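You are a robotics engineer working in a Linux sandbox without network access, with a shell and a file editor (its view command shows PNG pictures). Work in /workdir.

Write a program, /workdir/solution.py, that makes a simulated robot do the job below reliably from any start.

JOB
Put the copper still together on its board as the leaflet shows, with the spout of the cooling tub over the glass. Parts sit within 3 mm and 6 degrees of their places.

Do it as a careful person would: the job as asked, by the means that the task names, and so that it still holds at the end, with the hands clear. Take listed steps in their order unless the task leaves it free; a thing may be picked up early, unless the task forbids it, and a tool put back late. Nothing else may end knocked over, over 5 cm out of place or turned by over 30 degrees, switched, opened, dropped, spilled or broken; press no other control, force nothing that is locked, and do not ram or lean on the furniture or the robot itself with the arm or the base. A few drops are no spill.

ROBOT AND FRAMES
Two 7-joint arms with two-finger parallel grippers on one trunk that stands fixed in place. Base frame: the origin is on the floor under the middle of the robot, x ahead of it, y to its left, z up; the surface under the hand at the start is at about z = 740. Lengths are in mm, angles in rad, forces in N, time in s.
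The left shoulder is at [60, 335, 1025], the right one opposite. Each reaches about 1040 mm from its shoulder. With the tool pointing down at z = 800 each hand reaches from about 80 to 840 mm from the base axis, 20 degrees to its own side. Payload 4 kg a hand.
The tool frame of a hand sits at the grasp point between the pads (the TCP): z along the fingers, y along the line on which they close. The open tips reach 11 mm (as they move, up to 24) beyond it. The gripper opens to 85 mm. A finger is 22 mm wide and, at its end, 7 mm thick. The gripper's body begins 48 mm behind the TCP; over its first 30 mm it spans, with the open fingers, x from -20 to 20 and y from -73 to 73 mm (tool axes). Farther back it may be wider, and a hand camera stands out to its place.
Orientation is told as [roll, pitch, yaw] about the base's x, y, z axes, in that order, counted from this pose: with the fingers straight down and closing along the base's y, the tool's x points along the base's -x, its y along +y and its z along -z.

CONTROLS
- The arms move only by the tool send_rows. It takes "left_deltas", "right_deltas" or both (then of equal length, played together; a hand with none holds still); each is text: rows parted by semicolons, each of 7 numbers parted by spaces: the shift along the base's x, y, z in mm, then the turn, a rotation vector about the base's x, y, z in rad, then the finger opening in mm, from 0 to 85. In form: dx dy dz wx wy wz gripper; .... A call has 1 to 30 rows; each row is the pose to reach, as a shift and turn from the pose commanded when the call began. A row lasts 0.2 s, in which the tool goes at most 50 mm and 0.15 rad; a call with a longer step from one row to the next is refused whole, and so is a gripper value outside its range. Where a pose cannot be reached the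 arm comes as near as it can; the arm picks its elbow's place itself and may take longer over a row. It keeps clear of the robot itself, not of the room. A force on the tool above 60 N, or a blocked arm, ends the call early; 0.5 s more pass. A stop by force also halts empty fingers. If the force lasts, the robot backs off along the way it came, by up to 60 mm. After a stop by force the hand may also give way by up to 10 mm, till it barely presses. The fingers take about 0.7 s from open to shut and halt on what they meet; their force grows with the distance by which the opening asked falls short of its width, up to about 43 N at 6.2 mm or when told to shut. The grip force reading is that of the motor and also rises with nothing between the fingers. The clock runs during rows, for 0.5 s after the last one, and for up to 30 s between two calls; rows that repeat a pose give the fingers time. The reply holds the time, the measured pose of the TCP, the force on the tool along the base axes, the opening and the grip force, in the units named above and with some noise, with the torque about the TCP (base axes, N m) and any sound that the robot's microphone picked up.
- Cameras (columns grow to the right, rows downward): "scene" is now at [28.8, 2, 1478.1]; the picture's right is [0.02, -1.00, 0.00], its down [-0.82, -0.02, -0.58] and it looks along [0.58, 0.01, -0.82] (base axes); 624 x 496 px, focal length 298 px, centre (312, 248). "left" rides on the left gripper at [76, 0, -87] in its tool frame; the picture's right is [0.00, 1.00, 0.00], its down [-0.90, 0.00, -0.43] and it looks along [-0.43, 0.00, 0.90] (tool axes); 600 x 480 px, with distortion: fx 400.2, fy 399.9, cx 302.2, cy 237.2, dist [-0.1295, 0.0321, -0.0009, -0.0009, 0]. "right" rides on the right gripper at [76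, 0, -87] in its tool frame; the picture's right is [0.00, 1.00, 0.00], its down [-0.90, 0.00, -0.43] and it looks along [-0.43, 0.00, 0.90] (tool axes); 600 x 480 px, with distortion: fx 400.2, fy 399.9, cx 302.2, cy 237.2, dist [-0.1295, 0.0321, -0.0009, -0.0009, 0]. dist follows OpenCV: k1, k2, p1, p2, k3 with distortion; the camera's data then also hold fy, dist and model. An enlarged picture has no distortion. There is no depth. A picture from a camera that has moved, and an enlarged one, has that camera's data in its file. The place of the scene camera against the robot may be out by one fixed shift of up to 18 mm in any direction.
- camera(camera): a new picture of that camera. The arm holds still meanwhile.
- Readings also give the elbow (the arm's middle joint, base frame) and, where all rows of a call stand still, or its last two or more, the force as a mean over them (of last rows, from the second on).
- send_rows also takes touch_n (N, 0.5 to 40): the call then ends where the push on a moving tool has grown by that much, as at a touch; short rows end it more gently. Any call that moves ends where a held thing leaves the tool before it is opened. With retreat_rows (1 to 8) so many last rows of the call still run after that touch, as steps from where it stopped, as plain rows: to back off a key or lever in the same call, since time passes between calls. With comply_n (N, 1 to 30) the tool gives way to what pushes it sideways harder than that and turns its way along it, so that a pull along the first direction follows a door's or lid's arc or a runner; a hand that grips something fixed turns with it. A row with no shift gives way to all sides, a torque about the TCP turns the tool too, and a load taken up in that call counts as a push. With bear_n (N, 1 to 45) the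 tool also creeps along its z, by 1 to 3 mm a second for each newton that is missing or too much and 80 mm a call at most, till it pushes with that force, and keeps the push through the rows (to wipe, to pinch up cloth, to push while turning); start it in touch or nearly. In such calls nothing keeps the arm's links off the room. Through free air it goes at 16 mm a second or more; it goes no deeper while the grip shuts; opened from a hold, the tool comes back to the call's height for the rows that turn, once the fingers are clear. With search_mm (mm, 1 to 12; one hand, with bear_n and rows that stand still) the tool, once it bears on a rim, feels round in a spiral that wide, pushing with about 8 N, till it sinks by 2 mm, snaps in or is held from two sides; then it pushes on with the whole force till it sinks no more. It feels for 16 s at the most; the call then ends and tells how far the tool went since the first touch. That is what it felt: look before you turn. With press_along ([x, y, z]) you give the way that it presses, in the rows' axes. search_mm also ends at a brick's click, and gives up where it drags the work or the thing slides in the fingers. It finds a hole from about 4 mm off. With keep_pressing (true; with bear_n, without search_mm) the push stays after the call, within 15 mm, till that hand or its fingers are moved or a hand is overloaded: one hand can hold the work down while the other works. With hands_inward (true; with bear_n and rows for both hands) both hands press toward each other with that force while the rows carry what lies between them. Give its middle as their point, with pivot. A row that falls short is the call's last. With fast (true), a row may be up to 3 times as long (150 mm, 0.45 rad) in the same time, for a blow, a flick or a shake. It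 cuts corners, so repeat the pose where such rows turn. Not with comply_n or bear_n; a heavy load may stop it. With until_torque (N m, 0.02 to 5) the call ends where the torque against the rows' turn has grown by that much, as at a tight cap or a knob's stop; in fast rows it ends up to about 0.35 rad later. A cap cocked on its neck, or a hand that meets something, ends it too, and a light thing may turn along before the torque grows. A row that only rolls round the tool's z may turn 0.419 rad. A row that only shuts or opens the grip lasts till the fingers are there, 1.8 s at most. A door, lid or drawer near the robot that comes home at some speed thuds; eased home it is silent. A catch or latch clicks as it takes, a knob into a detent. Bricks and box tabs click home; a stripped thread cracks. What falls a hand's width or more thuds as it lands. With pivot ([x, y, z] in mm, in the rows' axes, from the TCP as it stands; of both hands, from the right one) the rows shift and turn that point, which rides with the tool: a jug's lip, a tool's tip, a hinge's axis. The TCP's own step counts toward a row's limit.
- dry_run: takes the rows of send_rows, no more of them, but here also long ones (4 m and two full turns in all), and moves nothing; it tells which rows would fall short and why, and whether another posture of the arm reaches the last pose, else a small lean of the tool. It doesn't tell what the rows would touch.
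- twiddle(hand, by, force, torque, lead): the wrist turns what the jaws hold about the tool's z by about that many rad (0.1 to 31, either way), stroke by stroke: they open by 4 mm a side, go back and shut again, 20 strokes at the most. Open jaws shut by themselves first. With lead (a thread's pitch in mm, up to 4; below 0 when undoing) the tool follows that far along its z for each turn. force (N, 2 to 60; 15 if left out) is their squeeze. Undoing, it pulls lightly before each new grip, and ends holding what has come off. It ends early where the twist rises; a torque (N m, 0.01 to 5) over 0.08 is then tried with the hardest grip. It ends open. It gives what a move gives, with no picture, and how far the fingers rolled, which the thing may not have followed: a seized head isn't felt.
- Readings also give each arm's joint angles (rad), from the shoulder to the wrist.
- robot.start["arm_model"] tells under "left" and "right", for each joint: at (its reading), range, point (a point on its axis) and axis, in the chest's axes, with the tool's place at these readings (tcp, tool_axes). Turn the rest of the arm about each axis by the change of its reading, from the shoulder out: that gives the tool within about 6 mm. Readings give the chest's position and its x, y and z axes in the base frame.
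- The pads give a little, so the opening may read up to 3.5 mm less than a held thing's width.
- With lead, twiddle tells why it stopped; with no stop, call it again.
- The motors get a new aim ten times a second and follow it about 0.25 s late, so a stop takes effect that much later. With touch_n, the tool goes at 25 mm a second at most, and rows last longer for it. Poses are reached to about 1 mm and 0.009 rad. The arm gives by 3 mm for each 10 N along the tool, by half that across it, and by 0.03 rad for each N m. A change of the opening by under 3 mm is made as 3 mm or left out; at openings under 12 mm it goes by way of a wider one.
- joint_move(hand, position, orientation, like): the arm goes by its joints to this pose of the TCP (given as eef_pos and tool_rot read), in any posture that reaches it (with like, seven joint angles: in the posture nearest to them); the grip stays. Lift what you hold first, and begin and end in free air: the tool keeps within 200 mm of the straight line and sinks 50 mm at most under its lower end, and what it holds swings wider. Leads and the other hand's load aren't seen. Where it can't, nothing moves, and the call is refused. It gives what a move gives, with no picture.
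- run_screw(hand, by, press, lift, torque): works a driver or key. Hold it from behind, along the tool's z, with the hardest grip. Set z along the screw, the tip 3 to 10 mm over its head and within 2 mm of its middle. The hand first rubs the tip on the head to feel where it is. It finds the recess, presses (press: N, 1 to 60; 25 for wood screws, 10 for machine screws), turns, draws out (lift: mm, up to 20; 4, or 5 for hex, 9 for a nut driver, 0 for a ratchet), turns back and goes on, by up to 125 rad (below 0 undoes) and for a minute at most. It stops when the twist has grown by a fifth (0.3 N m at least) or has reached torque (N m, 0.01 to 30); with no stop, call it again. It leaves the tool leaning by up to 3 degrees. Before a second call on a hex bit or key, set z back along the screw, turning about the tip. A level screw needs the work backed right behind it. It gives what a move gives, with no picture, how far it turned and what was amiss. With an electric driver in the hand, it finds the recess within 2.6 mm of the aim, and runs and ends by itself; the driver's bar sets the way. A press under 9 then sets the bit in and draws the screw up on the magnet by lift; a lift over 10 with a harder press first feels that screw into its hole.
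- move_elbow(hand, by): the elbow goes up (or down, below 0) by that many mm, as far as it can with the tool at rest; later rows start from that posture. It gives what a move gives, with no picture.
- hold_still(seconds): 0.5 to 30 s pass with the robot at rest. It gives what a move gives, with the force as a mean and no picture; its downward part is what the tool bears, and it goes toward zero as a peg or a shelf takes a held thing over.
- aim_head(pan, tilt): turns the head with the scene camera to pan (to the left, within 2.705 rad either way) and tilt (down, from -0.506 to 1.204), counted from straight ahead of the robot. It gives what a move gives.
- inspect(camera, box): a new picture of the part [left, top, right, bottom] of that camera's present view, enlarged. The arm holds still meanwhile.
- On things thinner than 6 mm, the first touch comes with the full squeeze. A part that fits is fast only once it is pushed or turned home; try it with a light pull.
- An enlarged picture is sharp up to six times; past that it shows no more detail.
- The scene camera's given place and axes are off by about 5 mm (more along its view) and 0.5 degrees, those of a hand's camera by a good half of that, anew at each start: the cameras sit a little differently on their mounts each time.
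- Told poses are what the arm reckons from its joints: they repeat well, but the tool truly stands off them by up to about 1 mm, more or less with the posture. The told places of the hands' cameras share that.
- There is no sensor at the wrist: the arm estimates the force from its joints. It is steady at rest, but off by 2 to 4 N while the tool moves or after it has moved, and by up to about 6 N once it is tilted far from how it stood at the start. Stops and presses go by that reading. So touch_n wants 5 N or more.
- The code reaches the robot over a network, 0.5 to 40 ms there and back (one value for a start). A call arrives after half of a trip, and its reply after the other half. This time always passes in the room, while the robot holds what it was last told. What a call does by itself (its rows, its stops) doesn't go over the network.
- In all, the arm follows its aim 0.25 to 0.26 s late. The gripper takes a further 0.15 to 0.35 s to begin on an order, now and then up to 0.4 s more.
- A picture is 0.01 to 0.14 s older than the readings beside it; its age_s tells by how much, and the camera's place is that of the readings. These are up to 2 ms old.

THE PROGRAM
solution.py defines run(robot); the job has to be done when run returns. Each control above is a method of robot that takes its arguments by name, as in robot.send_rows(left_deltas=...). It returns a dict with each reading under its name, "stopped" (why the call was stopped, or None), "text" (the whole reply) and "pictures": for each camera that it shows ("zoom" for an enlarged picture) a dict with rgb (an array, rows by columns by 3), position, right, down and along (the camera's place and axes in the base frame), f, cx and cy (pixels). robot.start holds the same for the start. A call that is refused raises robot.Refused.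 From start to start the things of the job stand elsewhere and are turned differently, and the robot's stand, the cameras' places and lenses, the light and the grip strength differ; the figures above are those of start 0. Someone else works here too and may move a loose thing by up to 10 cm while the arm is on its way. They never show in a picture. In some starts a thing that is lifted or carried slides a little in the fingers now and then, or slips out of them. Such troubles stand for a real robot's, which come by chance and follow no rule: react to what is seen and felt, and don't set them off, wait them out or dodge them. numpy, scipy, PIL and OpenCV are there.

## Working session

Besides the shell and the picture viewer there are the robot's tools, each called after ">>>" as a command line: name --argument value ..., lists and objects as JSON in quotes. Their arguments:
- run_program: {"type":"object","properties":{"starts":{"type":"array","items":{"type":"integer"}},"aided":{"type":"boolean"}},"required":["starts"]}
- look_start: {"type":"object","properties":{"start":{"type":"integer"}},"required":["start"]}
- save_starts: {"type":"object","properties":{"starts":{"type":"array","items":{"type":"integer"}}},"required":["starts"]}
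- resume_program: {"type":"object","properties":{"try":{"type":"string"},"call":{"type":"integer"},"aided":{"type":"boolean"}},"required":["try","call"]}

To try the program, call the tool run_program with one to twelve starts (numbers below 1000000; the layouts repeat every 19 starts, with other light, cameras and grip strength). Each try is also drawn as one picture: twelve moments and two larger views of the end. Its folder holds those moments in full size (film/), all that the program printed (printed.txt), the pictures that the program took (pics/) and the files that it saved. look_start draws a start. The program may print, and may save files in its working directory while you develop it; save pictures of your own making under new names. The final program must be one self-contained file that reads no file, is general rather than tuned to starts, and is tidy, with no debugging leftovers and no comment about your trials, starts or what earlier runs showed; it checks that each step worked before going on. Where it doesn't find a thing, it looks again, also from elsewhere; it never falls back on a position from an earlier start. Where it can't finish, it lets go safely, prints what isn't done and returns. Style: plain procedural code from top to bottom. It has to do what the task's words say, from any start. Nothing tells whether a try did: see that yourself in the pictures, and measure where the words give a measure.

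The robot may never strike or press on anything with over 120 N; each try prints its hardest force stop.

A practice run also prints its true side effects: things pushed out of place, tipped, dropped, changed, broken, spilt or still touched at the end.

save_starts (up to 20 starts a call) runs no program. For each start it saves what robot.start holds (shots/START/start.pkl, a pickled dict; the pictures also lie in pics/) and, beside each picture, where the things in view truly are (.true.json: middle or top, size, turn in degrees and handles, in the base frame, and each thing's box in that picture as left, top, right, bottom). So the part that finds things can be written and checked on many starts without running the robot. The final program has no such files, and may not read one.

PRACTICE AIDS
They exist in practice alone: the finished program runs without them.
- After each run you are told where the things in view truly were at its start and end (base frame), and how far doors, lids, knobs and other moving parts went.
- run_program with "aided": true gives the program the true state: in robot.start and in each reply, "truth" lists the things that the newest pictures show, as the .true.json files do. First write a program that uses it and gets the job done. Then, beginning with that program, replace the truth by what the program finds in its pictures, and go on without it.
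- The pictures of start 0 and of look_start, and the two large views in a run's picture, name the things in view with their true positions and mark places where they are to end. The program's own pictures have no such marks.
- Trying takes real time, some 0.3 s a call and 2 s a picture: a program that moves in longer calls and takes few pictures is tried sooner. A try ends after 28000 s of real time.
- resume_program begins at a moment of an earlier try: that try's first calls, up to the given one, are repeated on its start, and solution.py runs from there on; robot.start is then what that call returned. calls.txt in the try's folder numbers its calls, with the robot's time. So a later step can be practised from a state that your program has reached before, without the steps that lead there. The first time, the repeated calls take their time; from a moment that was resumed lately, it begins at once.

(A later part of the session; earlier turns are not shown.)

View /workdir/runs/028_start91/film.png

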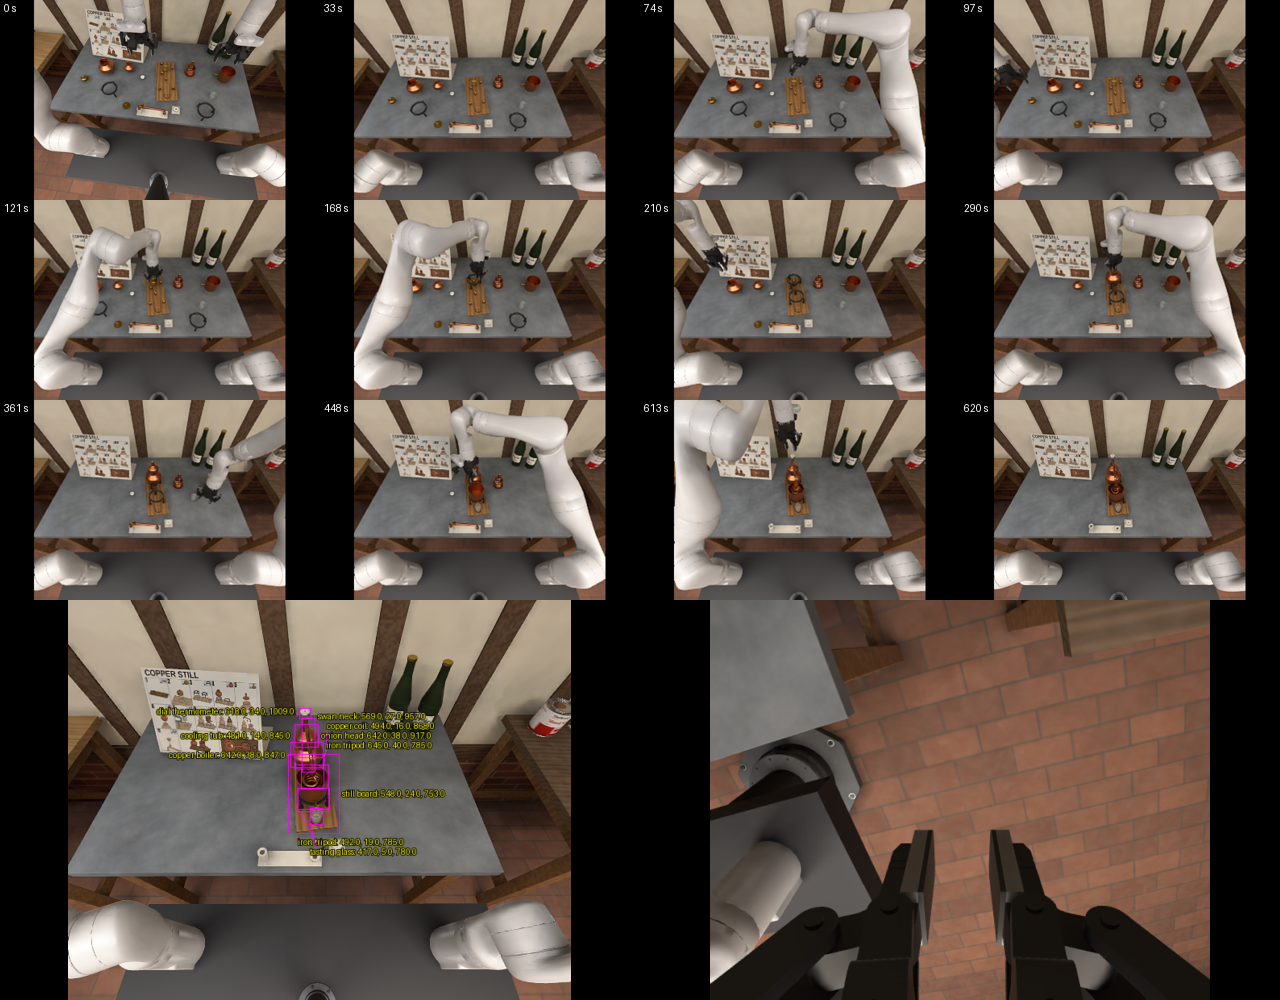

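>>> run_program --starts '[95,96,97,98,99,100]'

```text
start 95: the program ran to its end; ended at 610 s after 487 calls; force stops 0; side effects: none; picture: runs/029_start95/film.png
truly, at the start (base frame, mm): still board middle [496.0, 104.0, 753.0], turned -93.0 degrees; spirit burner middle [401.0, 508.0, 758.0], turned 161.0 degrees; iron tripod middle [491.0, 380.0, 767.0], turned -53.0 degrees; iron tripod middle [381.0, -397.0, 767.0], turned 60.0 degrees; copper boiler middle [660.0, 401.0, 783.0], turned -79.0 degrees; brass sieve middle [666.0, 172.0, 759.0], turned -4.0 degrees; onion head middle [686.0, 52.0, 777.0], turned 86.0 degrees; tasting glass middle [473.0, -140.0, 762.0], turned 116.0 degrees; cooling tub middle [733.0, -125.0, 781.0], turned 87.0 degrees; copper coil middle [542.0, -287.0, 792.0], turned -63.0 degrees; swan neck middle [377.0, -1.0, 799.0], turned -89.0 degrees; dial thermometer middle [354.0, 219.0, 754.0], turned 68.0 degrees; thermometer rest middle [380.0, -160.0, 749.0], turned -90.0 degrees; pipe rest middle [377.0, -1.0, 768.0], turned -89.0 degrees; cider bottle middle [930.0, -420.0, 890.0], turned -133.0 degrees; cider bottle middle [900.0, -530.0, 890.0], turned -129.0 degrees
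truly, at the end (base frame, mm): still board middle [496.0, 104.0, 753.0], turned -93.0 degrees; iron tripod middle [499.0, 196.0, 785.0], turned -123.0 degrees; iron tripod middle [493.0, 53.0, 785.0], turned 87.0 degrees; copper boiler middle [501.0, 200.0, 847.0], turned -98.0 degrees; brass sieve middle [501.0, 201.0, 892.0], turned -7.0 degrees; onion head middle [500.0, 201.0, 917.0], turned 99.0 degrees; tasting glass middle [489.0, -28.0, 780.0], turned 130.0 degrees; cooling tub middle [492.0, 37.0, 845.0], turned -94.0 degrees; copper coil middle [494.0, 50.0, 868.0], turned -92.0 degrees; swan neck middle [497.0, 126.0, 957.0], turned -93.0 degrees; dial thermometer middle [500.0, 174.0, 1009.0], turned -93.0 degrees
The still is put together.

start 96: the program ran to its end; ended at 777 s after 617 calls; force stops 0; side effects: none; picture: runs/029_start96/film.png
truly, at the start (base frame, mm): still board middle [709.0, 58.0, 753.0], turned 92.0 degrees; spirit burner middle [502.0, 404.0, 758.0], turned 123.0 degrees; iron tripod middle [443.0, 261.0, 767.0], turned 173.0 degrees; iron tripod middle [466.0, -272.0, 767.0], turned 21.0 degrees; copper boiler middle [646.0, 509.0, 783.0], turned -99.0 degrees; brass sieve middle [572.0, 35.0, 759.0], turned -4.0 degrees; onion head middle [559.0, 214.0, 777.0], turned -10.0 degrees; tasting glass middle [765.0, -262.0, 762.0], turned -154.0 degrees; cooling tub middle [649.0, -427.0, 781.0], turned -41.0 degrees; copper coil middle [558.0, -101.0, 792.0], turned 86.0 degrees; swan neck middle [433.0, 57.0, 799.0], turned -84.0 degrees; dial thermometer middle [367.0, -40.0, 754.0], turned -87.0 degrees; pipe rest middle [433.0, 57.0, 768.0], turned -84.0 degrees; thermometer rest middle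 [430.0, -110.0, 749.0], turned -90.0 degrees
truly, at the end (base frame, mm): still board middle [709.0, 58.0, 753.0], turned 92.0 degrees; spirit burner middle [711.0, -37.0, 776.0], turned 34.0 degrees; iron tripod middle [708.0, 109.0, 785.0], turned -88.0 degrees; iron tripod middle [714.0, -40.0, 785.0], turned -58.0 degrees; copper boiler middle [711.0, -36.0, 847.0], turned -125.0 degrees; brass sieve middle [710.0, -36.0, 892.0], turned -48.0 degrees; onion head middle [710.0, -35.0, 917.0], turned -30.0 degrees; tasting glass middle [705.0, 191.0, 780.0], turned 165.0 degrees; cooling tub middle [706.0, 128.0, 845.0], turned 92.0 degrees; copper coil middle [706.0, 114.0, 868.0], turned 93.0 degrees; swan neck middle [708.0, 39.0, 957.0], turned 91.0 degrees; dial thermometer middle [708.0, -10.0, 1009.0], turned 91.0 degrees
Trying again: the head slipped out of the fingers
Trying again: the tub slipped out of the fingers
The still is put together.

start 97: the program ran to its end; ended at 808 s after 624 calls; force stops 0; side effects: none; picture: runs/029_start97/film.png
truly, at the start (base frame, mm): still board middle [398.0, -42.0, 753.0], turned -88.0 degrees; spirit burner middle [253.0, 379.0, 758.0], turned 116.0 degrees; iron tripod middle [332.0, 236.0, 767.0], turned 157.0 degrees; iron tripod middle [290.0, -399.0, 767.0], turned -97.0 degrees; copper boiler middle [470.0, 412.0, 783.0], turned 129.0 degrees; brass sieve middle [254.0, 94.0, 759.0], turned 17.0 degrees; onion head middle [509.0, 238.0, 777.0], turned 14.0 degrees; tasting glass middle [607.0, -363.0, 762.0], turned -131.0 degrees; cooling tub middle [468.0, -327.0, 781.0], turned 11.0 degrees; copper coil middle [603.0, -81.0, 792.0], turned 121.0 degrees;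 swan neck middle [256.0, -74.0, 799.0], turned -90.0 degrees; dial thermometer middle [393.0, -558.0, 754.0], turned 51.0 degrees; leaflet middle [694.0, 344.0, 873.0], turned -90.0 degrees; thermometer rest middle [280.0, -210.0, 749.0], turned -90.0 degrees; pipe rest middle [256.0, -74.0, 768.0], turned -90.0 degrees
truly, at the end (base frame, mm): still board middle [398.0, -42.0, 753.0], turned -88.0 degrees; iron tripod middle [392.0, 56.0, 785.0], turned 123.0 degrees; iron tripod middle [397.0, -99.0, 785.0], turned -148.0 degrees; copper boiler middle [393.0, 53.0, 847.0], turned 72.0 degrees; onion head middle [394.0, 53.0, 917.0], turned -15.0 degrees; tasting glass middle [404.0, -174.0, 780.0], turned -98.0 degrees; cooling tub middle [402.0, -111.0, 845.0], turned -87.0 degrees; copper coil middle [401.0, -97.0, 868.0], turned -88.0 degrees; swan neck middle [398.0, -21.0, 957.0], turned -87.0 degrees; dial thermometer middle [395.0, 28.0, 1009.0], turned -87.0 degrees
Trying again: the tripod 2 slipped out of the fingers
Trying again: the right hand has no way there
Trying again: the right hand has no way there
Trying again: the right hand has no way there
The still is put together.

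start 98: the program ran to its end; ended at 597 s after 483 calls; force stops 0; side effects: none; picture: runs/029_start98/film.png
truly, at the start (base frame, mm): still board middle [475.0, 2.0, 753.0], turned 96.0 degrees; spirit burner middle [392.0, 480.0, 758.0], turned 160.0 degrees; iron tripod middle [381.0, 310.0, 767.0], turned -6.0 degrees; iron tripod middle [320.0, -290.0, 767.0], turned -175.0 degrees; copper boiler middle [563.0, 412.0, 783.0], turned 88.0 degrees; brass sieve middle [305.0, 182.0, 759.0], turned 9.0 degrees; onion head middle [580.0, 255.0, 777.0], turned 69.0 degrees; tasting glass middle [436.0, -439.0, 762.0], turned 155.0 degrees; cooling tub middle [733.0, -332.0, 781.0], turned 171.0 degrees; copper coil middle [659.0, -166.0, 792.0], turned 100.0 degrees; swan neck middle [339.0, -1.0, 799.0], turned -94.0 degrees; dial thermometer middle [449.0, -320.0, 754.0], turned 12.0 degrees; thermometer rest middle [330.0, -160.0, 749.0], turned -90.0 degrees; pipe rest middle [339.0, -1.0, 768.0], turned -94.0 degrees
truly, at the end (base frame, mm): still board middle [475.0, 2.0, 753.0], turned 96.0 degrees; spirit burner middle [486.0, -92.0, 776.0], turned 90.0 degrees; iron tripod middle [470.0, 53.0, 785.0], turned -83.0 degrees; iron tripod middle [482.0, -92.0, 785.0], turned -174.0 degrees; copper boiler middle [486.0, -92.0, 847.0], turned 36.0 degrees; brass sieve middle [486.0, -92.0, 892.0], turned 30.0 degrees; onion head middle [487.0, -92.0, 917.0], turned 31.0 degrees; tasting glass middle [461.0, 134.0, 780.0], turned -154.0 degrees; cooling tub middle [468.0, 70.0, 845.0], turned 97.0 degrees; copper coil middle [470.0, 57.0, 868.0], turned 97.0 degrees; swan neck middle [478.0, -17.0, 957.0], turned 96.0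 degrees; dial thermometer middle [484.0, -66.0, 1009.0], turned 96.0 degrees
The still is put together.

start 99: the program ran to its end; ended at 562 s after 473 calls; force stops 0; side effects: none; picture: runs/029_start99/film.png
truly, at the start (base frame, mm): still board middle [471.0, 8.0, 753.0], turned -88.0 degrees; spirit burner middle [322.0, 420.0, 758.0], turned -154.0 degrees; iron tripod middle [368.0, 283.0, 767.0], turned -20.0 degrees; iron tripod middle [398.0, -284.0, 767.0], turned -162.0 degrees; copper boiler middle [467.0, 425.0, 783.0], turned 88.0 degrees; brass sieve middle [340.0, 168.0, 759.0], turned -160.0 degrees; onion head middle [558.0, 252.0, 777.0], turned -73.0 degrees; tasting glass middle [547.0, -404.0, 762.0], turned -103.0 degrees; cooling tub middle [742.0, -342.0, 781.0], turned 2.0 degrees; copper coil middle [597.0, -238.0, 792.0], turned -65.0 degrees; swan neck middle [325.0, -7.0, 799.0], turned -89.0 degrees; dial thermometer middle [620.0, -112.0, 754.0], turned -35.0 degrees; pipe rest middle [325.0, -7.0, 768.0], turned -89.0 degrees; thermometer rest middle [330.0, -160.0, 749.0], turned -90.0 degrees; cider bottle middle [880.0, -420.0, 890.0], turned -133.0 degrees; cider bottle middle [850.0, -530.0, 890.0], turned -129.0 degrees
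truly, at the end (base frame, mm): still board middle [471.0, 8.0, 753.0], turned -88.0 degrees; spirit burner middle [468.0, 103.0, 776.0], turned 178.0 degrees; iron tripod middle [472.0, 104.0, 785.0], turned 2.0 degrees; iron tripod middle [470.0, -48.0, 785.0], turned -148.0 degrees; copper boiler middle [468.0, 104.0, 847.0], turned 45.0 degrees; brass sieve middle [468.0, 104.0, 892.0], turned -172.0 degrees; onion head middle [468.0, 103.0, 917.0], turned -87.0 degrees; tasting glass middle [476.0, -124.0, 780.0], turned -72.0 degrees; cooling tub middle [474.0, -60.0, 845.0], turned -89.0 degrees; copper coil middle [473.0, -47.0, 868.0], turned -87.0 degrees; swan neck middle [471.0, 29.0, 957.0], turned -88.0 degrees; dial thermometer middle [469.0, 78.0, 1009.0], turned -89.0 degrees
The still is put together.

start 100: the program ran to its end; ended at 948 s after 653 calls; force stops 0; side effects: none; picture: runs/029_start100/film.png
truly, at the start (base frame, mm): still board middle [472.0, 80.0, 753.0], turned -89.0 degrees; spirit burner middle [329.0, 342.0, 758.0], turned 4.0 degrees; iron tripod middle [297.0, 508.0, 767.0], turned -148.0 degrees; iron tripod middle [422.0, -235.0, 767.0], turned -127.0 degrees; copper boiler middle [603.0, 409.0, 783.0], turned 173.0 degrees; brass sieve middle [350.0, 267.0, 759.0], turned -121.0 degrees; onion head middle [619.0, 188.0, 777.0], turned -54.0 degrees; tasting glass middle [303.0, -184.0, 762.0], turned 153.0 degrees; cooling tub middle [627.0, -328.0, 781.0], turned -147.0 degrees; copper coil middle [620.0, -146.0, 792.0], turned -60.0 degrees; swan neck middle [314.0, 79.0, 799.0], turned -97.0 degrees; dial thermometer middle [590.0, 47.0, 754.0], turned -78.0 degrees; pipe rest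 middle [314.0, 79.0, 768.0], turned -97.0 degrees; cider bottle middle [850.0, -430.0, 890.0], turned -129.0 degrees; cider bottle middle [880.0, -320.0, 890.0], turned -133.0 degrees; leaflet middle [826.0, 339.0, 873.0], turned -96.0 degrees
truly, at the end (base frame, mm): still board middle [472.0, 80.0, 753.0], turned -89.0 degrees; iron tripod middle [468.0, 178.0, 785.0], turned 122.0 degrees; iron tripod middle [470.0, 23.0, 785.0], turned -148.0 degrees; copper boiler middle [470.0, 174.0, 847.0], turned 145.0 degrees; onion head middle [470.0, 173.0, 917.0], turned -40.0 degrees; tasting glass middle [475.0, -54.0, 780.0], turned 168.0 degrees; cooling tub middle [475.0, 11.0, 845.0], turned -88.0 degrees; copper coil middle [473.0, 24.0, 868.0], turned -87.0 degrees; swan neck middle [472.0, 98.0, 957.0], turned -89.0 degrees; dial thermometer middle [471.0, 148.0, 1009.0], turned -89.0 degrees
Trying again: the head slipped out of the fingers
The still is put together.
```

```bash
cd /workdir; python dev/judge.py <<'E'
95: still board middle [496.0, 104.0, 753.0], turned -93.0 degrees; iron tripod middle [499.0, 196.0, 785.0], turned -123.0 degrees; iron tripod middle [493.0, 53.0, 785.0], turned 87.0 degrees; copper boiler middle [501.0, 200.0, 847.0], turned -98.0 degrees; brass sieve middle [501.0, 201.0, 892.0], turned -7.0 degrees; onion head middle [500.0, 201.0, 917.0], turned 99.0 degrees; tasting glass middle [489.0, -28.0, 780.0], turned 130.0 degrees; cooling tub middle [492.0, 37.0, 845.0], turned -94.0 degrees; copper coil middle [494.0, 50.0, 868.0], turned -92.0 degrees; swan neck middle [497.0, 126.0, 957.0], turned -93.0 degrees; dial thermometer middle [500.0, 174.0, 1009.0], turned -93.0 degrees
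96: still board middle [709.0, 58.0, 753.0], turned 92.0 degrees; spirit burner middle [711.0, -37.0, 776.0], turned 34.0 degrees; iron tripod middle [708.0, 109.0, 785.0], turned -88.0 degrees; iron tripod middle [714.0, -40.0, 785.0], turned -58.0 degrees; copper boiler middle [711.0, -36.0, 847.0], turned -125.0 degrees; brass sieve middle [710.0, -36.0, 892.0], turned -48.0 degrees; onion head middle [710.0, -35.0, 917.0], turned -30.0 degrees; tasting glass middle [705.0, 191.0, 780.0], turned 165.0 degrees; cooling tub middle [706.0, 128.0, 845.0], turned 92.0 degrees; copper coil middle [706.0, 114.0, 868.0], turned 93.0 degrees; swan neck middle [708.0, 39.0, 957.0], turned 91.0 degrees; dial thermometer middle [708.0, -10.0, 1009.0], turned 91.0 degrees
97: still board middle [398.0, -42.0, 753.0], turned -88.0 degrees; iron tripod middle [392.0, 56.0, 785.0], turned 123.0 degrees; iron tripod middle [397.0, -99.0, 785.0], turned -148.0 degrees; copper boiler middle [393.0, 53.0, 847.0], turned 72.0 degrees; onion head middle [394.0, 53.0, 917.0], turned -15.0 degrees; tasting glass middle [404.0, -174.0, 780.0], turned -98.0 degrees; cooling tub middle [402.0, -111.0, 845.0], turned -87.0 degrees; copper coil middle [401.0, -97.0, 868.0], turned -88.0 degrees; swan neck middle [398.0, -21.0, 957.0], turned -87.0 degrees; dial thermometer middle [395.0, 28.0, 1009.0], turned -87.0 degrees
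98: still board middle [475.0, 2.0, 753.0], turned 96.0 degrees; spirit burner middle [486.0, -92.0, 776.0], turned 90.0 degrees; iron tripod middle [470.0, 53.0, 785.0], turned -83.0 degrees; iron tripod middle [482.0, -92.0, 785.0], turned -174.0 degrees; copper boiler middle [486.0, -92.0, 847.0], turned 36.0 degrees; brass sieve middle [486.0, -92.0, 892.0], turned 30.0 degrees; onion head middle [487.0, -92.0, 917.0], turned 31.0 degrees; tasting glass middle [461.0, 134.0, 780.0], turned -154.0 degrees; cooling tub middle [468.0, 70.0, 845.0], turned 97.0 degrees; copper coil middle [470.0, 57.0, 868.0], turned 97.0 degrees; swan neck middle [478.0, -17.0, 957.0], turned 96.0 degrees; dial thermometer middle [484.0, -66.0, 1009.0], turned 96.0 degrees
99: still board middle [471.0, 8.0, 753.0], turned -88.0 degrees; spirit burner middle [468.0, 103.0, 776.0], turned 178.0 degrees; iron tripod middle [472.0, 104.0, 785.0], turned 2.0 degrees; iron tripod middle [470.0, -48.0, 785.0], turned -148.0 degrees; copper boiler middle [468.0, 104.0, 847.0], turned 45.0 degrees; brass sieve middle [468.0, 104.0, 892.0], turned -172.0 degrees; onion head middle [468.0, 103.0, 917.0], turned -87.0 degrees; tasting glass middle [476.0, -124.0, 780.0], turned -72.0 degrees; cooling tub middle [474.0, -60.0, 845.0], turned -89.0 degrees; copper coil middle [473.0, -47.0, 868.0], turned -87.0 degrees; swan neck middle [471.0, 29.0, 957.0], turned -88.0 degrees; dial thermometer middle [469.0, 78.0, 1009.0], turned -89.0 degrees
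100: still board middle [472.0, 80.0, 753.0], turned -89.0 degrees; iron tripod middle [468.0, 178.0, 785.0], turned 122.0 degrees; iron tripod middle [470.0, 23.0, 785.0], turned -148.0 degrees; copper boiler middle [470.0, 174.0, 847.0], turned 145.0 degrees; onion head middle [470.0, 173.0, 917.0], turned -40.0 degrees; tasting glass middle [475.0, -54.0, 780.0], turned 168.0 degrees; cooling tub middle [475.0, 11.0, 845.0], turned -88.0 degrees; copper coil middle [473.0, 24.0, 868.0], turned -87.0 degrees; swan neck middle [472.0, 98.0, 957.0], turned -89.0 degrees; dial thermometer middle [471.0, 148.0, 1009.0], turned -89.0 degrees
E
head -c 600 runs/029_start97/calls.txt; cat dev/wrap.py | head -60
```

```text
95 worst 2.3 | trip 0.1/0 trip 0.5/0 boil 1.1/0 siev 2.1/0 head 2.3/0 glas 0.8/0 tub 1.4/-1 coil 1.3/1 neck 2.0/0 ther 1.2/0
96 worst 3.5 | burn 1.3/0 trip 0.9/0 trip 0.2/0 boil 1.6/0 siev 2.5/0 head 3.0/0 glas 0.6/0 tub 1.7/0 coil 1.5/1 neck 2.0/-1 ther 3.5/-1
97 worst 1.7 | trip 0.7/1 trip 0.2/0 boil 1.7/0 head 0.7/0 glas 1.6/0 tub 1.5/1 coil 1.1/0 neck 1.2/1 ther 1.2/1
98 worst 2.1 | burn 1.2/0 trip 0.3/1 trip 1.1/0 boil 1.2/0 siev 1.2/0 head 2.1/0 glas 0.3/0 tub 0.4/1 coil 0.8/1 neck 1.3/0 ther 1.9/0
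99 worst 1.2 | burn 0.3/0 trip 1.2/0 trip 0.9/0 boil 1.1/0 siev 1.1/0 head 0.3/0 glas 1.0/0 tub 1.0/-1 coil 0.1/1 neck 1.2/0 ther 1.1/-1
100 worst 2.0 | trip 0.4/1 trip 0.1/1 boil 1.0/0 head 2.0/0 glas 1.2/0 tub 1.7/1 coil 1.0/2 neck 2.0/0 ther 1.0/0
1 1.1 s send_rows
2 1.9 s send_rows
3 2.9 s aim_head
4 3.1 s dry_run
5 6.2 s send_rows
6 9.4 s send_rows
7 9.5 s dry_run
8 12.7 s send_rows
9 15.8 s send_rows
10 15.8 s camera
11 15.8 s inspect
12 15.8 s inspect
13 15.9 s inspect
14 15.9 s inspect
15 15.9 s inspect
16 16.0 s inspect
17 34.3 s dry_run
18 38.1 s send_rows
19 41.8 s send_rows
20 42.8 s hold_still
21 42.8 s inspect
22 43.8 s dry_run
23 46.7 s send_rows
24 47.7 s hold_still
25 47.7 s inspect
26 48.2 s dry_run
27 51.2 s send_rows
28 52.3 s hold_still
29 52.3 s inspect
30 52.8 s dry_run
31 55.8 s send_rows
32 56.9 s hold_still
33 56.import sys,time,pickle,functools,traceback
import numpy as np
from dl import *
LOG=open('log.txt','w',buffering=1); TRUTH={}; REC=[]; NP=[0]
def log(*a): print(*a,file=LOG)
def r(x,n=1): return np.round(np.asarray(x,float),n).tolist()
class Proxy:
    def __init__(s,robot):
        s.r=robot; s.start=robot.start; s.Refused=robot.Refused; s.n=0; s.see(robot.start); s.f=open('/dev/null' if SHOTS[0] else 'rec.pkl','wb'); pickle.dump(('start',{},s.slim(robot.start)),s.f)
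    def slim(s,o):
        o=dict(o); o['pictures']={k:dict(p,rgb=cv2.imencode('.png',np.asarray(p['rgb']))[1]) for k,p in (o.get('pictures') or {}).items()}; return o
    def see(s,o):
        for t in o.get('truth') or []:
            if t['name']=='iron tripod': continue
            TRUTH[KIND.get(t['name'],t['name'])]=t
        if o.get('truth'): TRUTH['last']=o['truth']
        c=[t for t in o.get('truth') or [] if t['name']=='iron tripod']
        if len(c)==2: TRUTH['tripods']=c
    def __getattr__(s,k):
        def f(**kw):
            o=getattr(s.r,k)(**kw); s.n+=1; s.see(o); pickle.dump((k,kw,s.slim(o)),s.f); s.f.flush(); NP[0]=s.n
            if k=='send_rows':
                h='left' if 'left_deltas' in kw else 'right'; rows=kw[h+'_deltas'].split(';')
                log('  #%d %s %d rows %s %s-> %s %s w%.1f F%s %s'%(s.n,h[0],len(rows),r(rows[-1].split()[:3]),{a:b for a,b in kw.items() if 'deltas' not in a} or '',o[h+'_eef_pos'],r(o[h+'_tool_rot'],2),o[h+'_gripper_width'],r(o[h+'_wrist_force'],0),o['stopped'] or ''),*[l for l in o['text'].split('\n') if 'reach' in l or 'sound' in l or 'heard' in l])
            elif k=='dry_run' and 'every row' not in o['text']: log('  #%d dry'%s.n,o['text'][:300])
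            return o
        return f
def err(name,P):
    c=[tp(t) for t in TRUTH.get('last',[]) if KIND.get(t['name'],t['name'])==name.rstrip(' 12')]
    if not c: return None
    Q=min((q for _,q in c),key=lambda q:norm(q[:2,3]-P[:2,3])); return r(P[:3,3]-Q[:3,3]),r(np.degrees(np.arctan2(*(Q[:3,:3].T@P[:3,:3])[1::-1,0])),0)
def pz(P): return r(P[:3,3]),r(Rotation.from_matrix(P[:3,:3]).as_euler('xyz',degrees=True))
import os
SHOTS=[os.environ.get('SHOTS')]
def shot(v,label,items):
    if not SHOTS[0]: return
    im=draw(v,items); cv2.putText(im,'#%d %s'%(NP[0],label),(4,16),0,0.55,(255,255,0),2)
    cv2.imwrite('%s/%04d_%s.png'%(SHOTS[0],NP[0],label.replace(' ','_')),im[...,::-1])
def hook(name,after):
    f=getattr(S,name)
    @functools.wraps(f)
    def g(*a,**k):
        out=f(*a,**k); after(out,*a,**k); return out
    setattr(S,name,g)
def main(robot,fn=None):
    t0=time.time(); p=Proxy(robot)
    import hooks; hooks.install(sys.modules[__name__])
    try: (fn or S.run)(p)
    except Exception: log(traceback.format_exc()); print(traceback.format_exc()[-150:])
    finally: log('real %.0f s'%(time.time()-t0))
```

View /workdir/runs/029_start97/film.png

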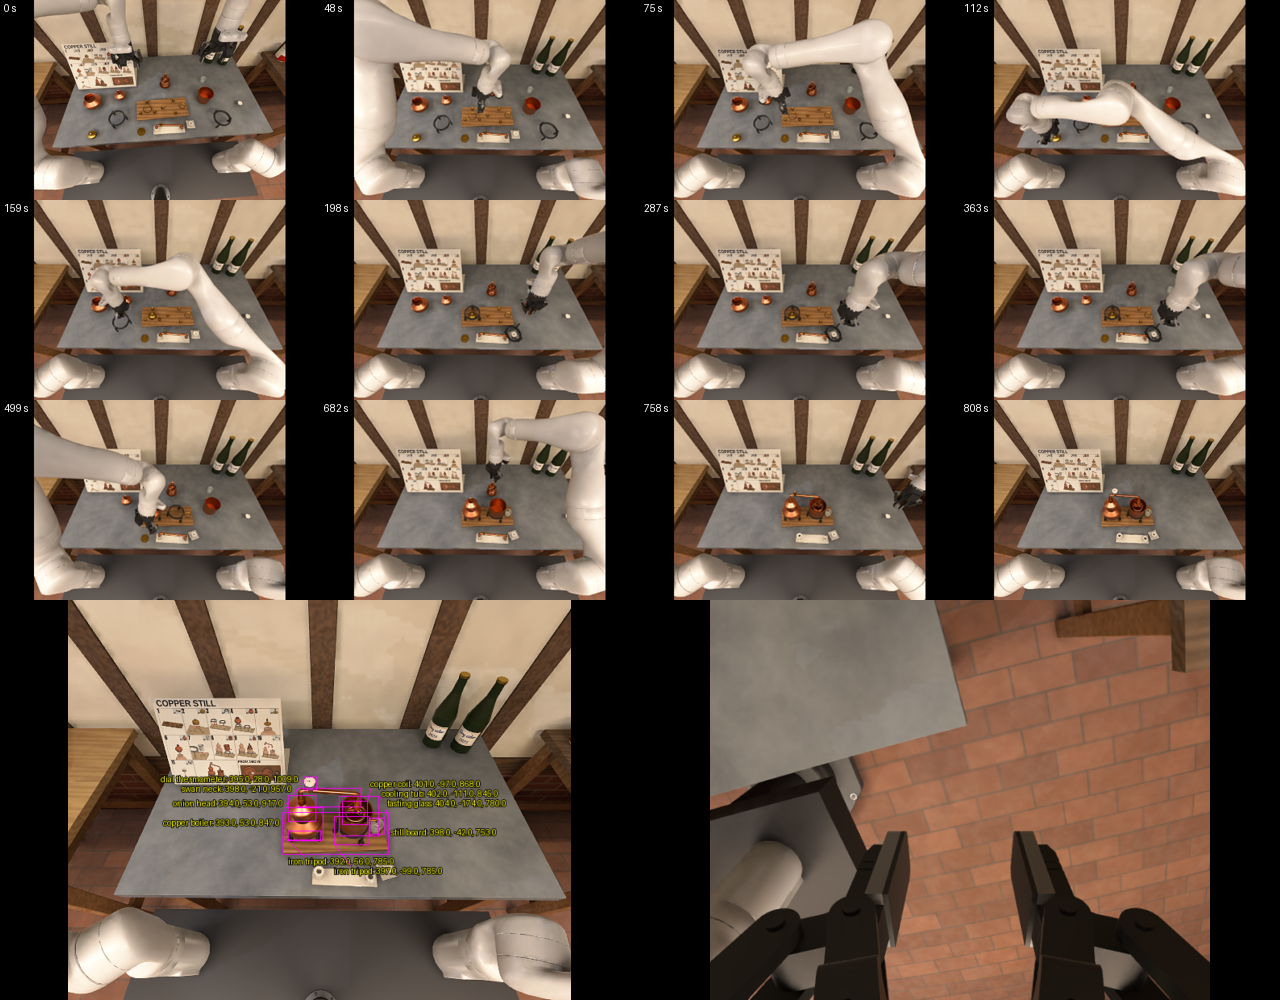

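View /workdir/runs/029_start100/film.png

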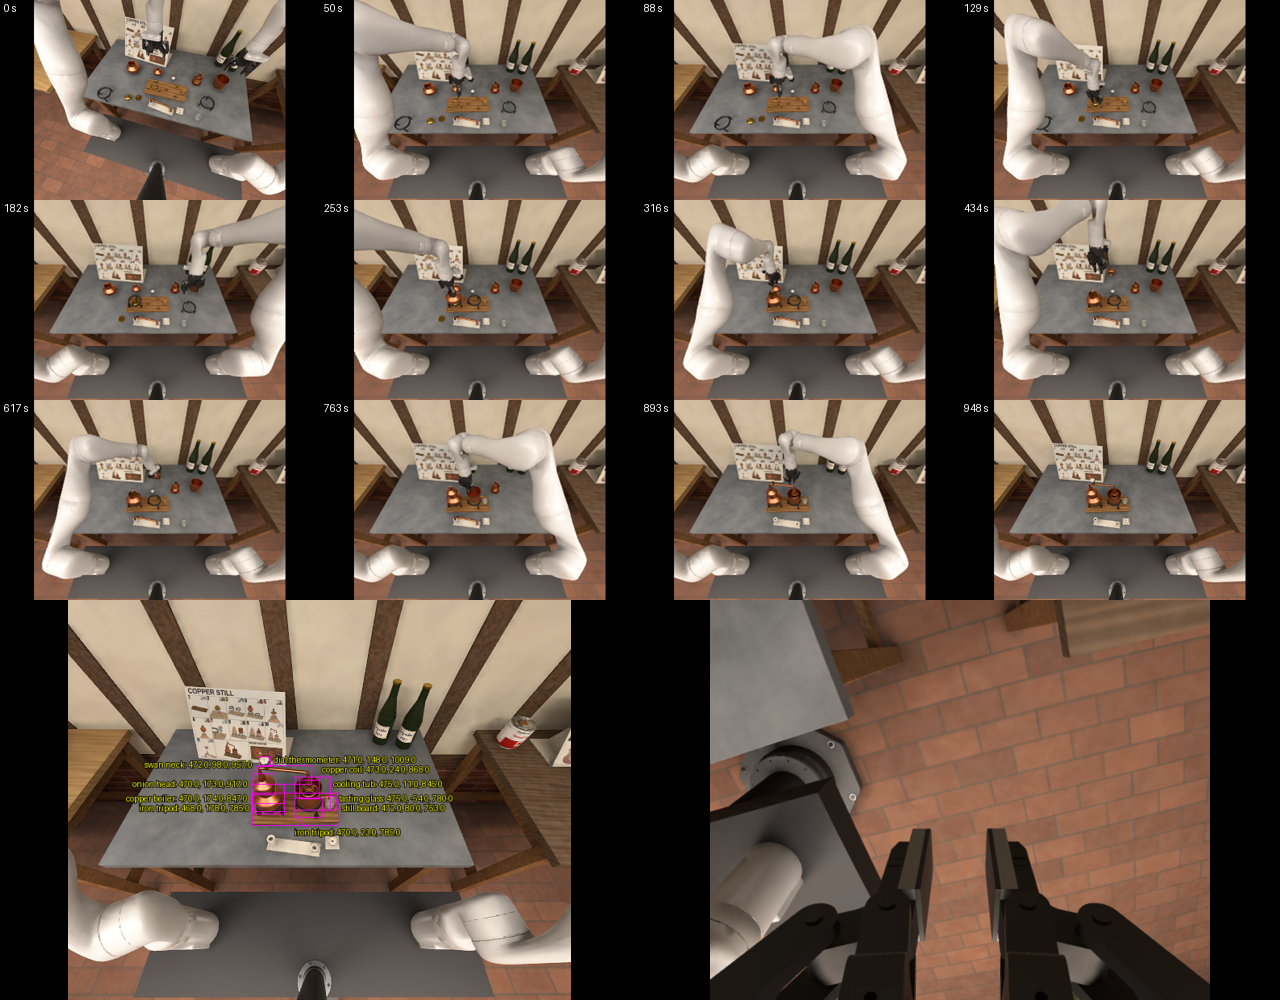

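```bash
cd /workdir; cat dev/hooks.py; cat dev/dl.py; cat dev/brief.sh; cat dev/replay.py; du -sh runs; df -h . | tail -1
```

```text
import numpy as np,os,json,time,resource
from numpy.linalg import inv,norm
def install(W):
    S=W.S; log=W.log; r=W.r; last={'views':[]}
    def N(): return '#%d'%W.NP[0]
    def sc(o,vs,m,*a,**k):
        last['s']=o
        if k.get('strict'): last.setdefault('strict',[]).append(round(float(o),2))
        if last.get('marks') is not None: last['marks'].append(o)
    W.hook('score_in',sc)
    def truth(n,P):
        c=[t for t in W.TRUTH.get('last',[]) if W.KIND.get(t['name'],t['name'])==S.kind(n)]
        if not c: return None
        p=S.corners(S.mesh_of(n),P); mid=(p.min(0)+p.max(0))/2
        t=min(c,key=lambda t:norm(mid-t['centre']))
        if abs(t['tilt'])<3: return W.err(n,P)
        return 'TILT %s/%.0f mid'%(t['tilt'],np.degrees(S.tilt(P))),r(S.place(P,S.mesh_of(n)['middle'])-t['centre'])
    def tr(o,n,v,*a,**k):
        log(N(),'track',n,v['camera'],o,'%.2f'%last['s'],W.pz(S.things[n]),truth(n,S.things[n])); W.shot(v,'track '+n,[(S.mesh_of(n),S.things[n])])
    W.hook('track',tr)
    def se(o,m,att,sp,st,v,*a,**k):
        last['q']=o[0][0] if o else 0
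        if k.get('loose'):
            log(N(),'fallen',v['camera'],[(round(float(s),2),r(P[:3,3],0),round(np.degrees(S.tilt(P)))) for s,P in o[:3]],'%.0fs'%(time.process_time()-last.get('t',0)))
            W.shot(v,'fallen',[(m,P) for s,P in o[:1]])
    W.hook('search',se)
    W.hook('resting_spots',lambda *a,**k:last.update(t=time.process_time()))
    W.hook('search_upright',lambda o,n,v,*a,**k:log(N(),'seek',n,v['camera'],o is not None,'%.2f'%last['q'],W.pz(o) if o is not None else ''))
    W.hook('calibrate',lambda o,*a:log('mounts',{k:W.pz(m) for k,m in S.mounts.items()},'board',W.pz(S.things['board'])))
    def pa(o,*a):
        log('  #%d pause'%W.NP[0],*[(S.readings[h+'_eef_pos'],S.readings[h+'_gripper_width'],S.readings[h+'_wrist_force']) for h in S.SIDES if abs(S.readings[h+'_eef_pos'][1])<690])
    W.hook('pause',pa)
    def hv(o,*a,**k):
        last['v']=o
        if last.get('ex') is not None: last['ex'].append(o)
    W.hook('hand_view',hv)
    def around(name,before,after):
        f=getattr(S,name)
        def g(*a,**k):
            st=before(*a,**k); out='EXC'
            try: out=f(*a,**k); return out
            finally: after(out,st,*a,**k)
        setattr(S,name,g)
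    def ex(o,st,robot,n,*a):
        P=S.things.get(n); vs=last.pop('ex')
        log(N(),'examine',n,o,len(vs),'views',last.pop('strict',[]),*([W.pz(P),truth(n,P),'off',W.pz(inv(S.seats(n)[0])@P) if S.in_place(n,6) else ''] if P is not None else []))
        for k,v in enumerate(vs): W.shot(v,'examine%d %s'%(k,n),[(S.mesh_of(n),P)] if P is not None else [])
    around('examine',lambda *a:last.update(ex=[],strict=[]),ex)
    def mk(o,st,n,vs):
        s=np.array(last.pop('marks'))
        if n=='thermometer': log('   dial',o,r(s,2),truth(n,S.things[n]))
        elif len(s):
            d=np.arange(len(s)); b=s.argmax(); log('   mark',n,o,'%.2f/%.2f'%(s[b],s[np.abs((d-b+len(s)/2)%len(s)-len(s)/2)>12].max()),truth(n,S.things[n]))
    around('read_mark',lambda *a:last.update(marks=[]),mk)
    def pl(o,t0,n,doubt,*a,**k):
        if o=='EXC': return
        hand,width,grip,goal,depth=o; T=S.things[n]@grip if n in S.things else S.tool(hand); G=goal@grip; a,b=S.posture(hand,T),S.posture(hand,G)
        log(N(),'PLAN',n,doubt,hand,width,'depth',depth,'tipz %.1f'%S.place(grip,(0,0,S.tip(width)))[2],'lean',r([S.tilt(T,-S.UP),S.tilt(G,-S.UP)],2),'span/bend/roll/twist',[r([a[j],b[j]],1 if j>2 else 0) for j in (2,3,4,5)],W.pz(goal) if not depth else '','%.1fs'%(time.process_time()-t0))
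    around('plan',lambda *a,**k:time.process_time(),pl)
    def lih(o,st,robot,hand):
        if hand not in S.held: return
        n,P=S.held[hand]; d=P@inv(st); P=S.tool(hand)@P
        log(N(),'inhand',n,'%.2f'%last['s'],'change',W.pz(d),truth(n,P)); W.shot(last['v'],'inhand '+n,[(S.mesh_of(n),P)])
    around('look_in_hand',lambda robot,hand:S.held[hand][1],lih)
    def ts(o,b,v,*a):
        log(N(),'still','%.2f'%last['s'],'change',W.pz(inv(b)@S.things['board']),W.err('board',S.things['board']))
        W.shot(v,'still',[(S.mesh_of(n),S.things[n]) for n in ['board']+S.built]+[(S.mesh_of(n),S.tool(h)@p) for h,(n,p) in S.held.items()])
    around('track_still',lambda *a:S.things['board'],ts)
    def rv(o,st,*a): log(N(),'review',o,r(last.pop('marks'),2))
    around('review',lambda *a:last.update(marks=[]),rv)
    W.hook('put_in',lambda o,robot,n,*a:log(N(),'PUT',n))
    W.hook('ease',lambda o,robot,h:log(N(),'EASE',h,W.pz(S.aims[h])))
    def pr(*a):
        log(N(),'PRINT',*a)
    S.print=pr
    W.hook('survey',lambda *a:log('rss',resource.getrusage(0).ru_maxrss//1000))
    def verdict(*a):
        T=W.TRUTH; out=[]
        if 'board' not in T: return
        B=W.tp(T['board'])[1]; bad=[]
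        for n in S.SEATS:
            c=T.get('tripods',[]) if S.kind(n)=='tripod' else [T[n]] if n in T else []
            if not c: bad.append(n); continue
            Q=B@S.frame(S.SEATS[n][0]); t=min(c,key=lambda t:norm(W.tp(t)[1][:3,3]-Q[:3,3])); D=inv(Q)@W.tp(t)[1]
            yaw=np.degrees(np.arctan2(D[1,0],D[0,0])); e=min([abs((yaw-a+180)%360-180) for a in S.SEATS[n][1]] or [0])
            out.append('%s %.1f/%.0f'%(n[:4],norm(D[:3,3]),max(e,t['tilt'])))
            if norm(D[:3,3])>3 or max(e,t['tilt'])>6: bad.append(n)
        msg='VERDICT %s %s rss %d t %.0f'%('BAD '+str(bad) if bad else 'ok',' '.join(out),resource.getrusage(0).ru_maxrss//1000,S.readings['time']); log(msg); print(msg[:80])
    W.hook('run',verdict)
    if os.path.exists('/workdir/dev/mode.py'):
        import mode; mode.install(W,around)
import sys,pickle,glob,json; sys.path.insert(0,'/workdir/dev')
import still as S
from still import *
from rect import mont
np.set_printoptions(precision=2,suppress=True,linewidth=200)
KIND={'still board':'board','spirit burner':'burner','iron tripod':'tripod','copper boiler':'boiler','brass sieve':'sieve','onion head':'head','tasting glass':'glass','cooling tub':'tub','copper coil':'coil','swan neck':'neck','dial thermometer':'thermometer','cider bottle':'bottle'}
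def tp(t):
    k=KIND.get(t['name'],t['name']); P=frame([*t['centre'][:2],t['foot_top_z'][0]],[0,0,np.radians(t['yaw'])])
    return k,P@frame([{'tub':-13.5,'tripod':-3.6}.get(k,0),0,0])
def draw(v,items,gamma=0.75):
    rgb=np.asarray(v['picture']['rgb']); sc=rgb.shape[1]/v['size'][0]
    im=np.ascontiguousarray((255*(rgb/255)**gamma).astype(np.uint8))
    for n,(m,P) in enumerate(items):
        pts=outline(m,P,v,[x for j,x in enumerate(items) if j!=n],count=600)[0]
        for p in (pixels(v,place(inv(eye(v))@P,pts))+0.5)*sc-0.5: cv2.circle(im,(int(p[0]*16),int(p[1]*16)),11,(0,255,255),-1,cv2.LINE_AA,4)
    return im
SURV=sorted(glob.glob('/workdir/runs/011_*/views.pkl')+glob.glob('/workdir/runs/012_*/views.pkl'))
def stitch(pics,f=900.):
    c=pics[0]; H,W=c['rgb'].shape[:2]
    lo=np.array([-min(c['cx']/c['f'],1.2),-0.68]); hi=np.array([min(c['cx']/c['f'],1.2),0.5]); size=((hi-lo)*f).astype(int); cx,cy=-lo*f
    out=np.zeros((size[1],size[0],3),np.uint8)
    for p in pics:
        s=f/p['f']; M=np.array([[s,0,cx-0.5-s*(p['cx']-0.5)],[0,s,cy-0.5-s*(p['cy']-0.5)]])
        cv2.warpAffine(np.ascontiguousarray(p['rgb']),M,tuple(map(int,size)),out,cv2.INTER_CUBIC,cv2.BORDER_TRANSPARENT)
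    return dict(c,rgb=out,f=f,cx=cx,cy=cy)
#!/bin/bash
# brief.sh RUN [from to]
grep -v "^  #" /workdir/runs/$1*/log.txt | grep -v "^   mark" | awk -F'[# ]' -v a=${2:-0} -v b=${3:-99999} '($2>=a && $2<=b) || !/^#/' | cut -c1-${4:-200}
"""replay.py RUN [LAST]: replays the recorded replies; overlays go to /workdir/pics/rp"""
import sys,os,pickle,glob,shutil,cv2
def load(run):
    run=glob.glob('/workdir/runs/%s*'%run)[0]
    f=open(run+'/rec.pkl','rb'); rec=pickle.load(f)
    if isinstance(rec,tuple):
        rec=[rec]
        try:
            while True: rec.append(pickle.load(f))
        except (EOFError,pickle.UnpicklingError): pass
    return rec
def fat(o):
    o=dict(o); o['pictures']={k:dict(p,rgb=cv2.imdecode(p['rgb'],1)) for k,p in o['pictures'].items()}; return o
class End(BaseException): pass
class Fake:
    Refused=type('Refused',(Exception,),{})
    def __init__(s,rec,last=10**9): s.rec=rec; s.start=fat(rec[0][2]); s.n=0; s.last=last
    def __getattr__(s,k):
        def f(**kw):
            s.n+=1
            if s.n>=len(s.rec) or s.n>s.last or s.rec[s.n][0]!=k: raise End('at %d: %s'%(s.n,k))
            return fat(s.rec[s.n][2])
        return f
def replay(run,last=10**9,out='/workdir/pics/rp'):
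    shutil.rmtree(out,ignore_errors=True); os.makedirs(out); os.chdir(out); os.environ['SHOTS']=out
    import wrap
    try: wrap.main(Fake(load(run),last))
    except End as e: print('end',e)
    return wrap
if __name__=='__main__': replay(sys.argv[1],int(sys.argv[2]) if len(sys.argv)>2 else 10**9)
6.9G	runs
/dev/vda        252G   11G   71G  13% /
```

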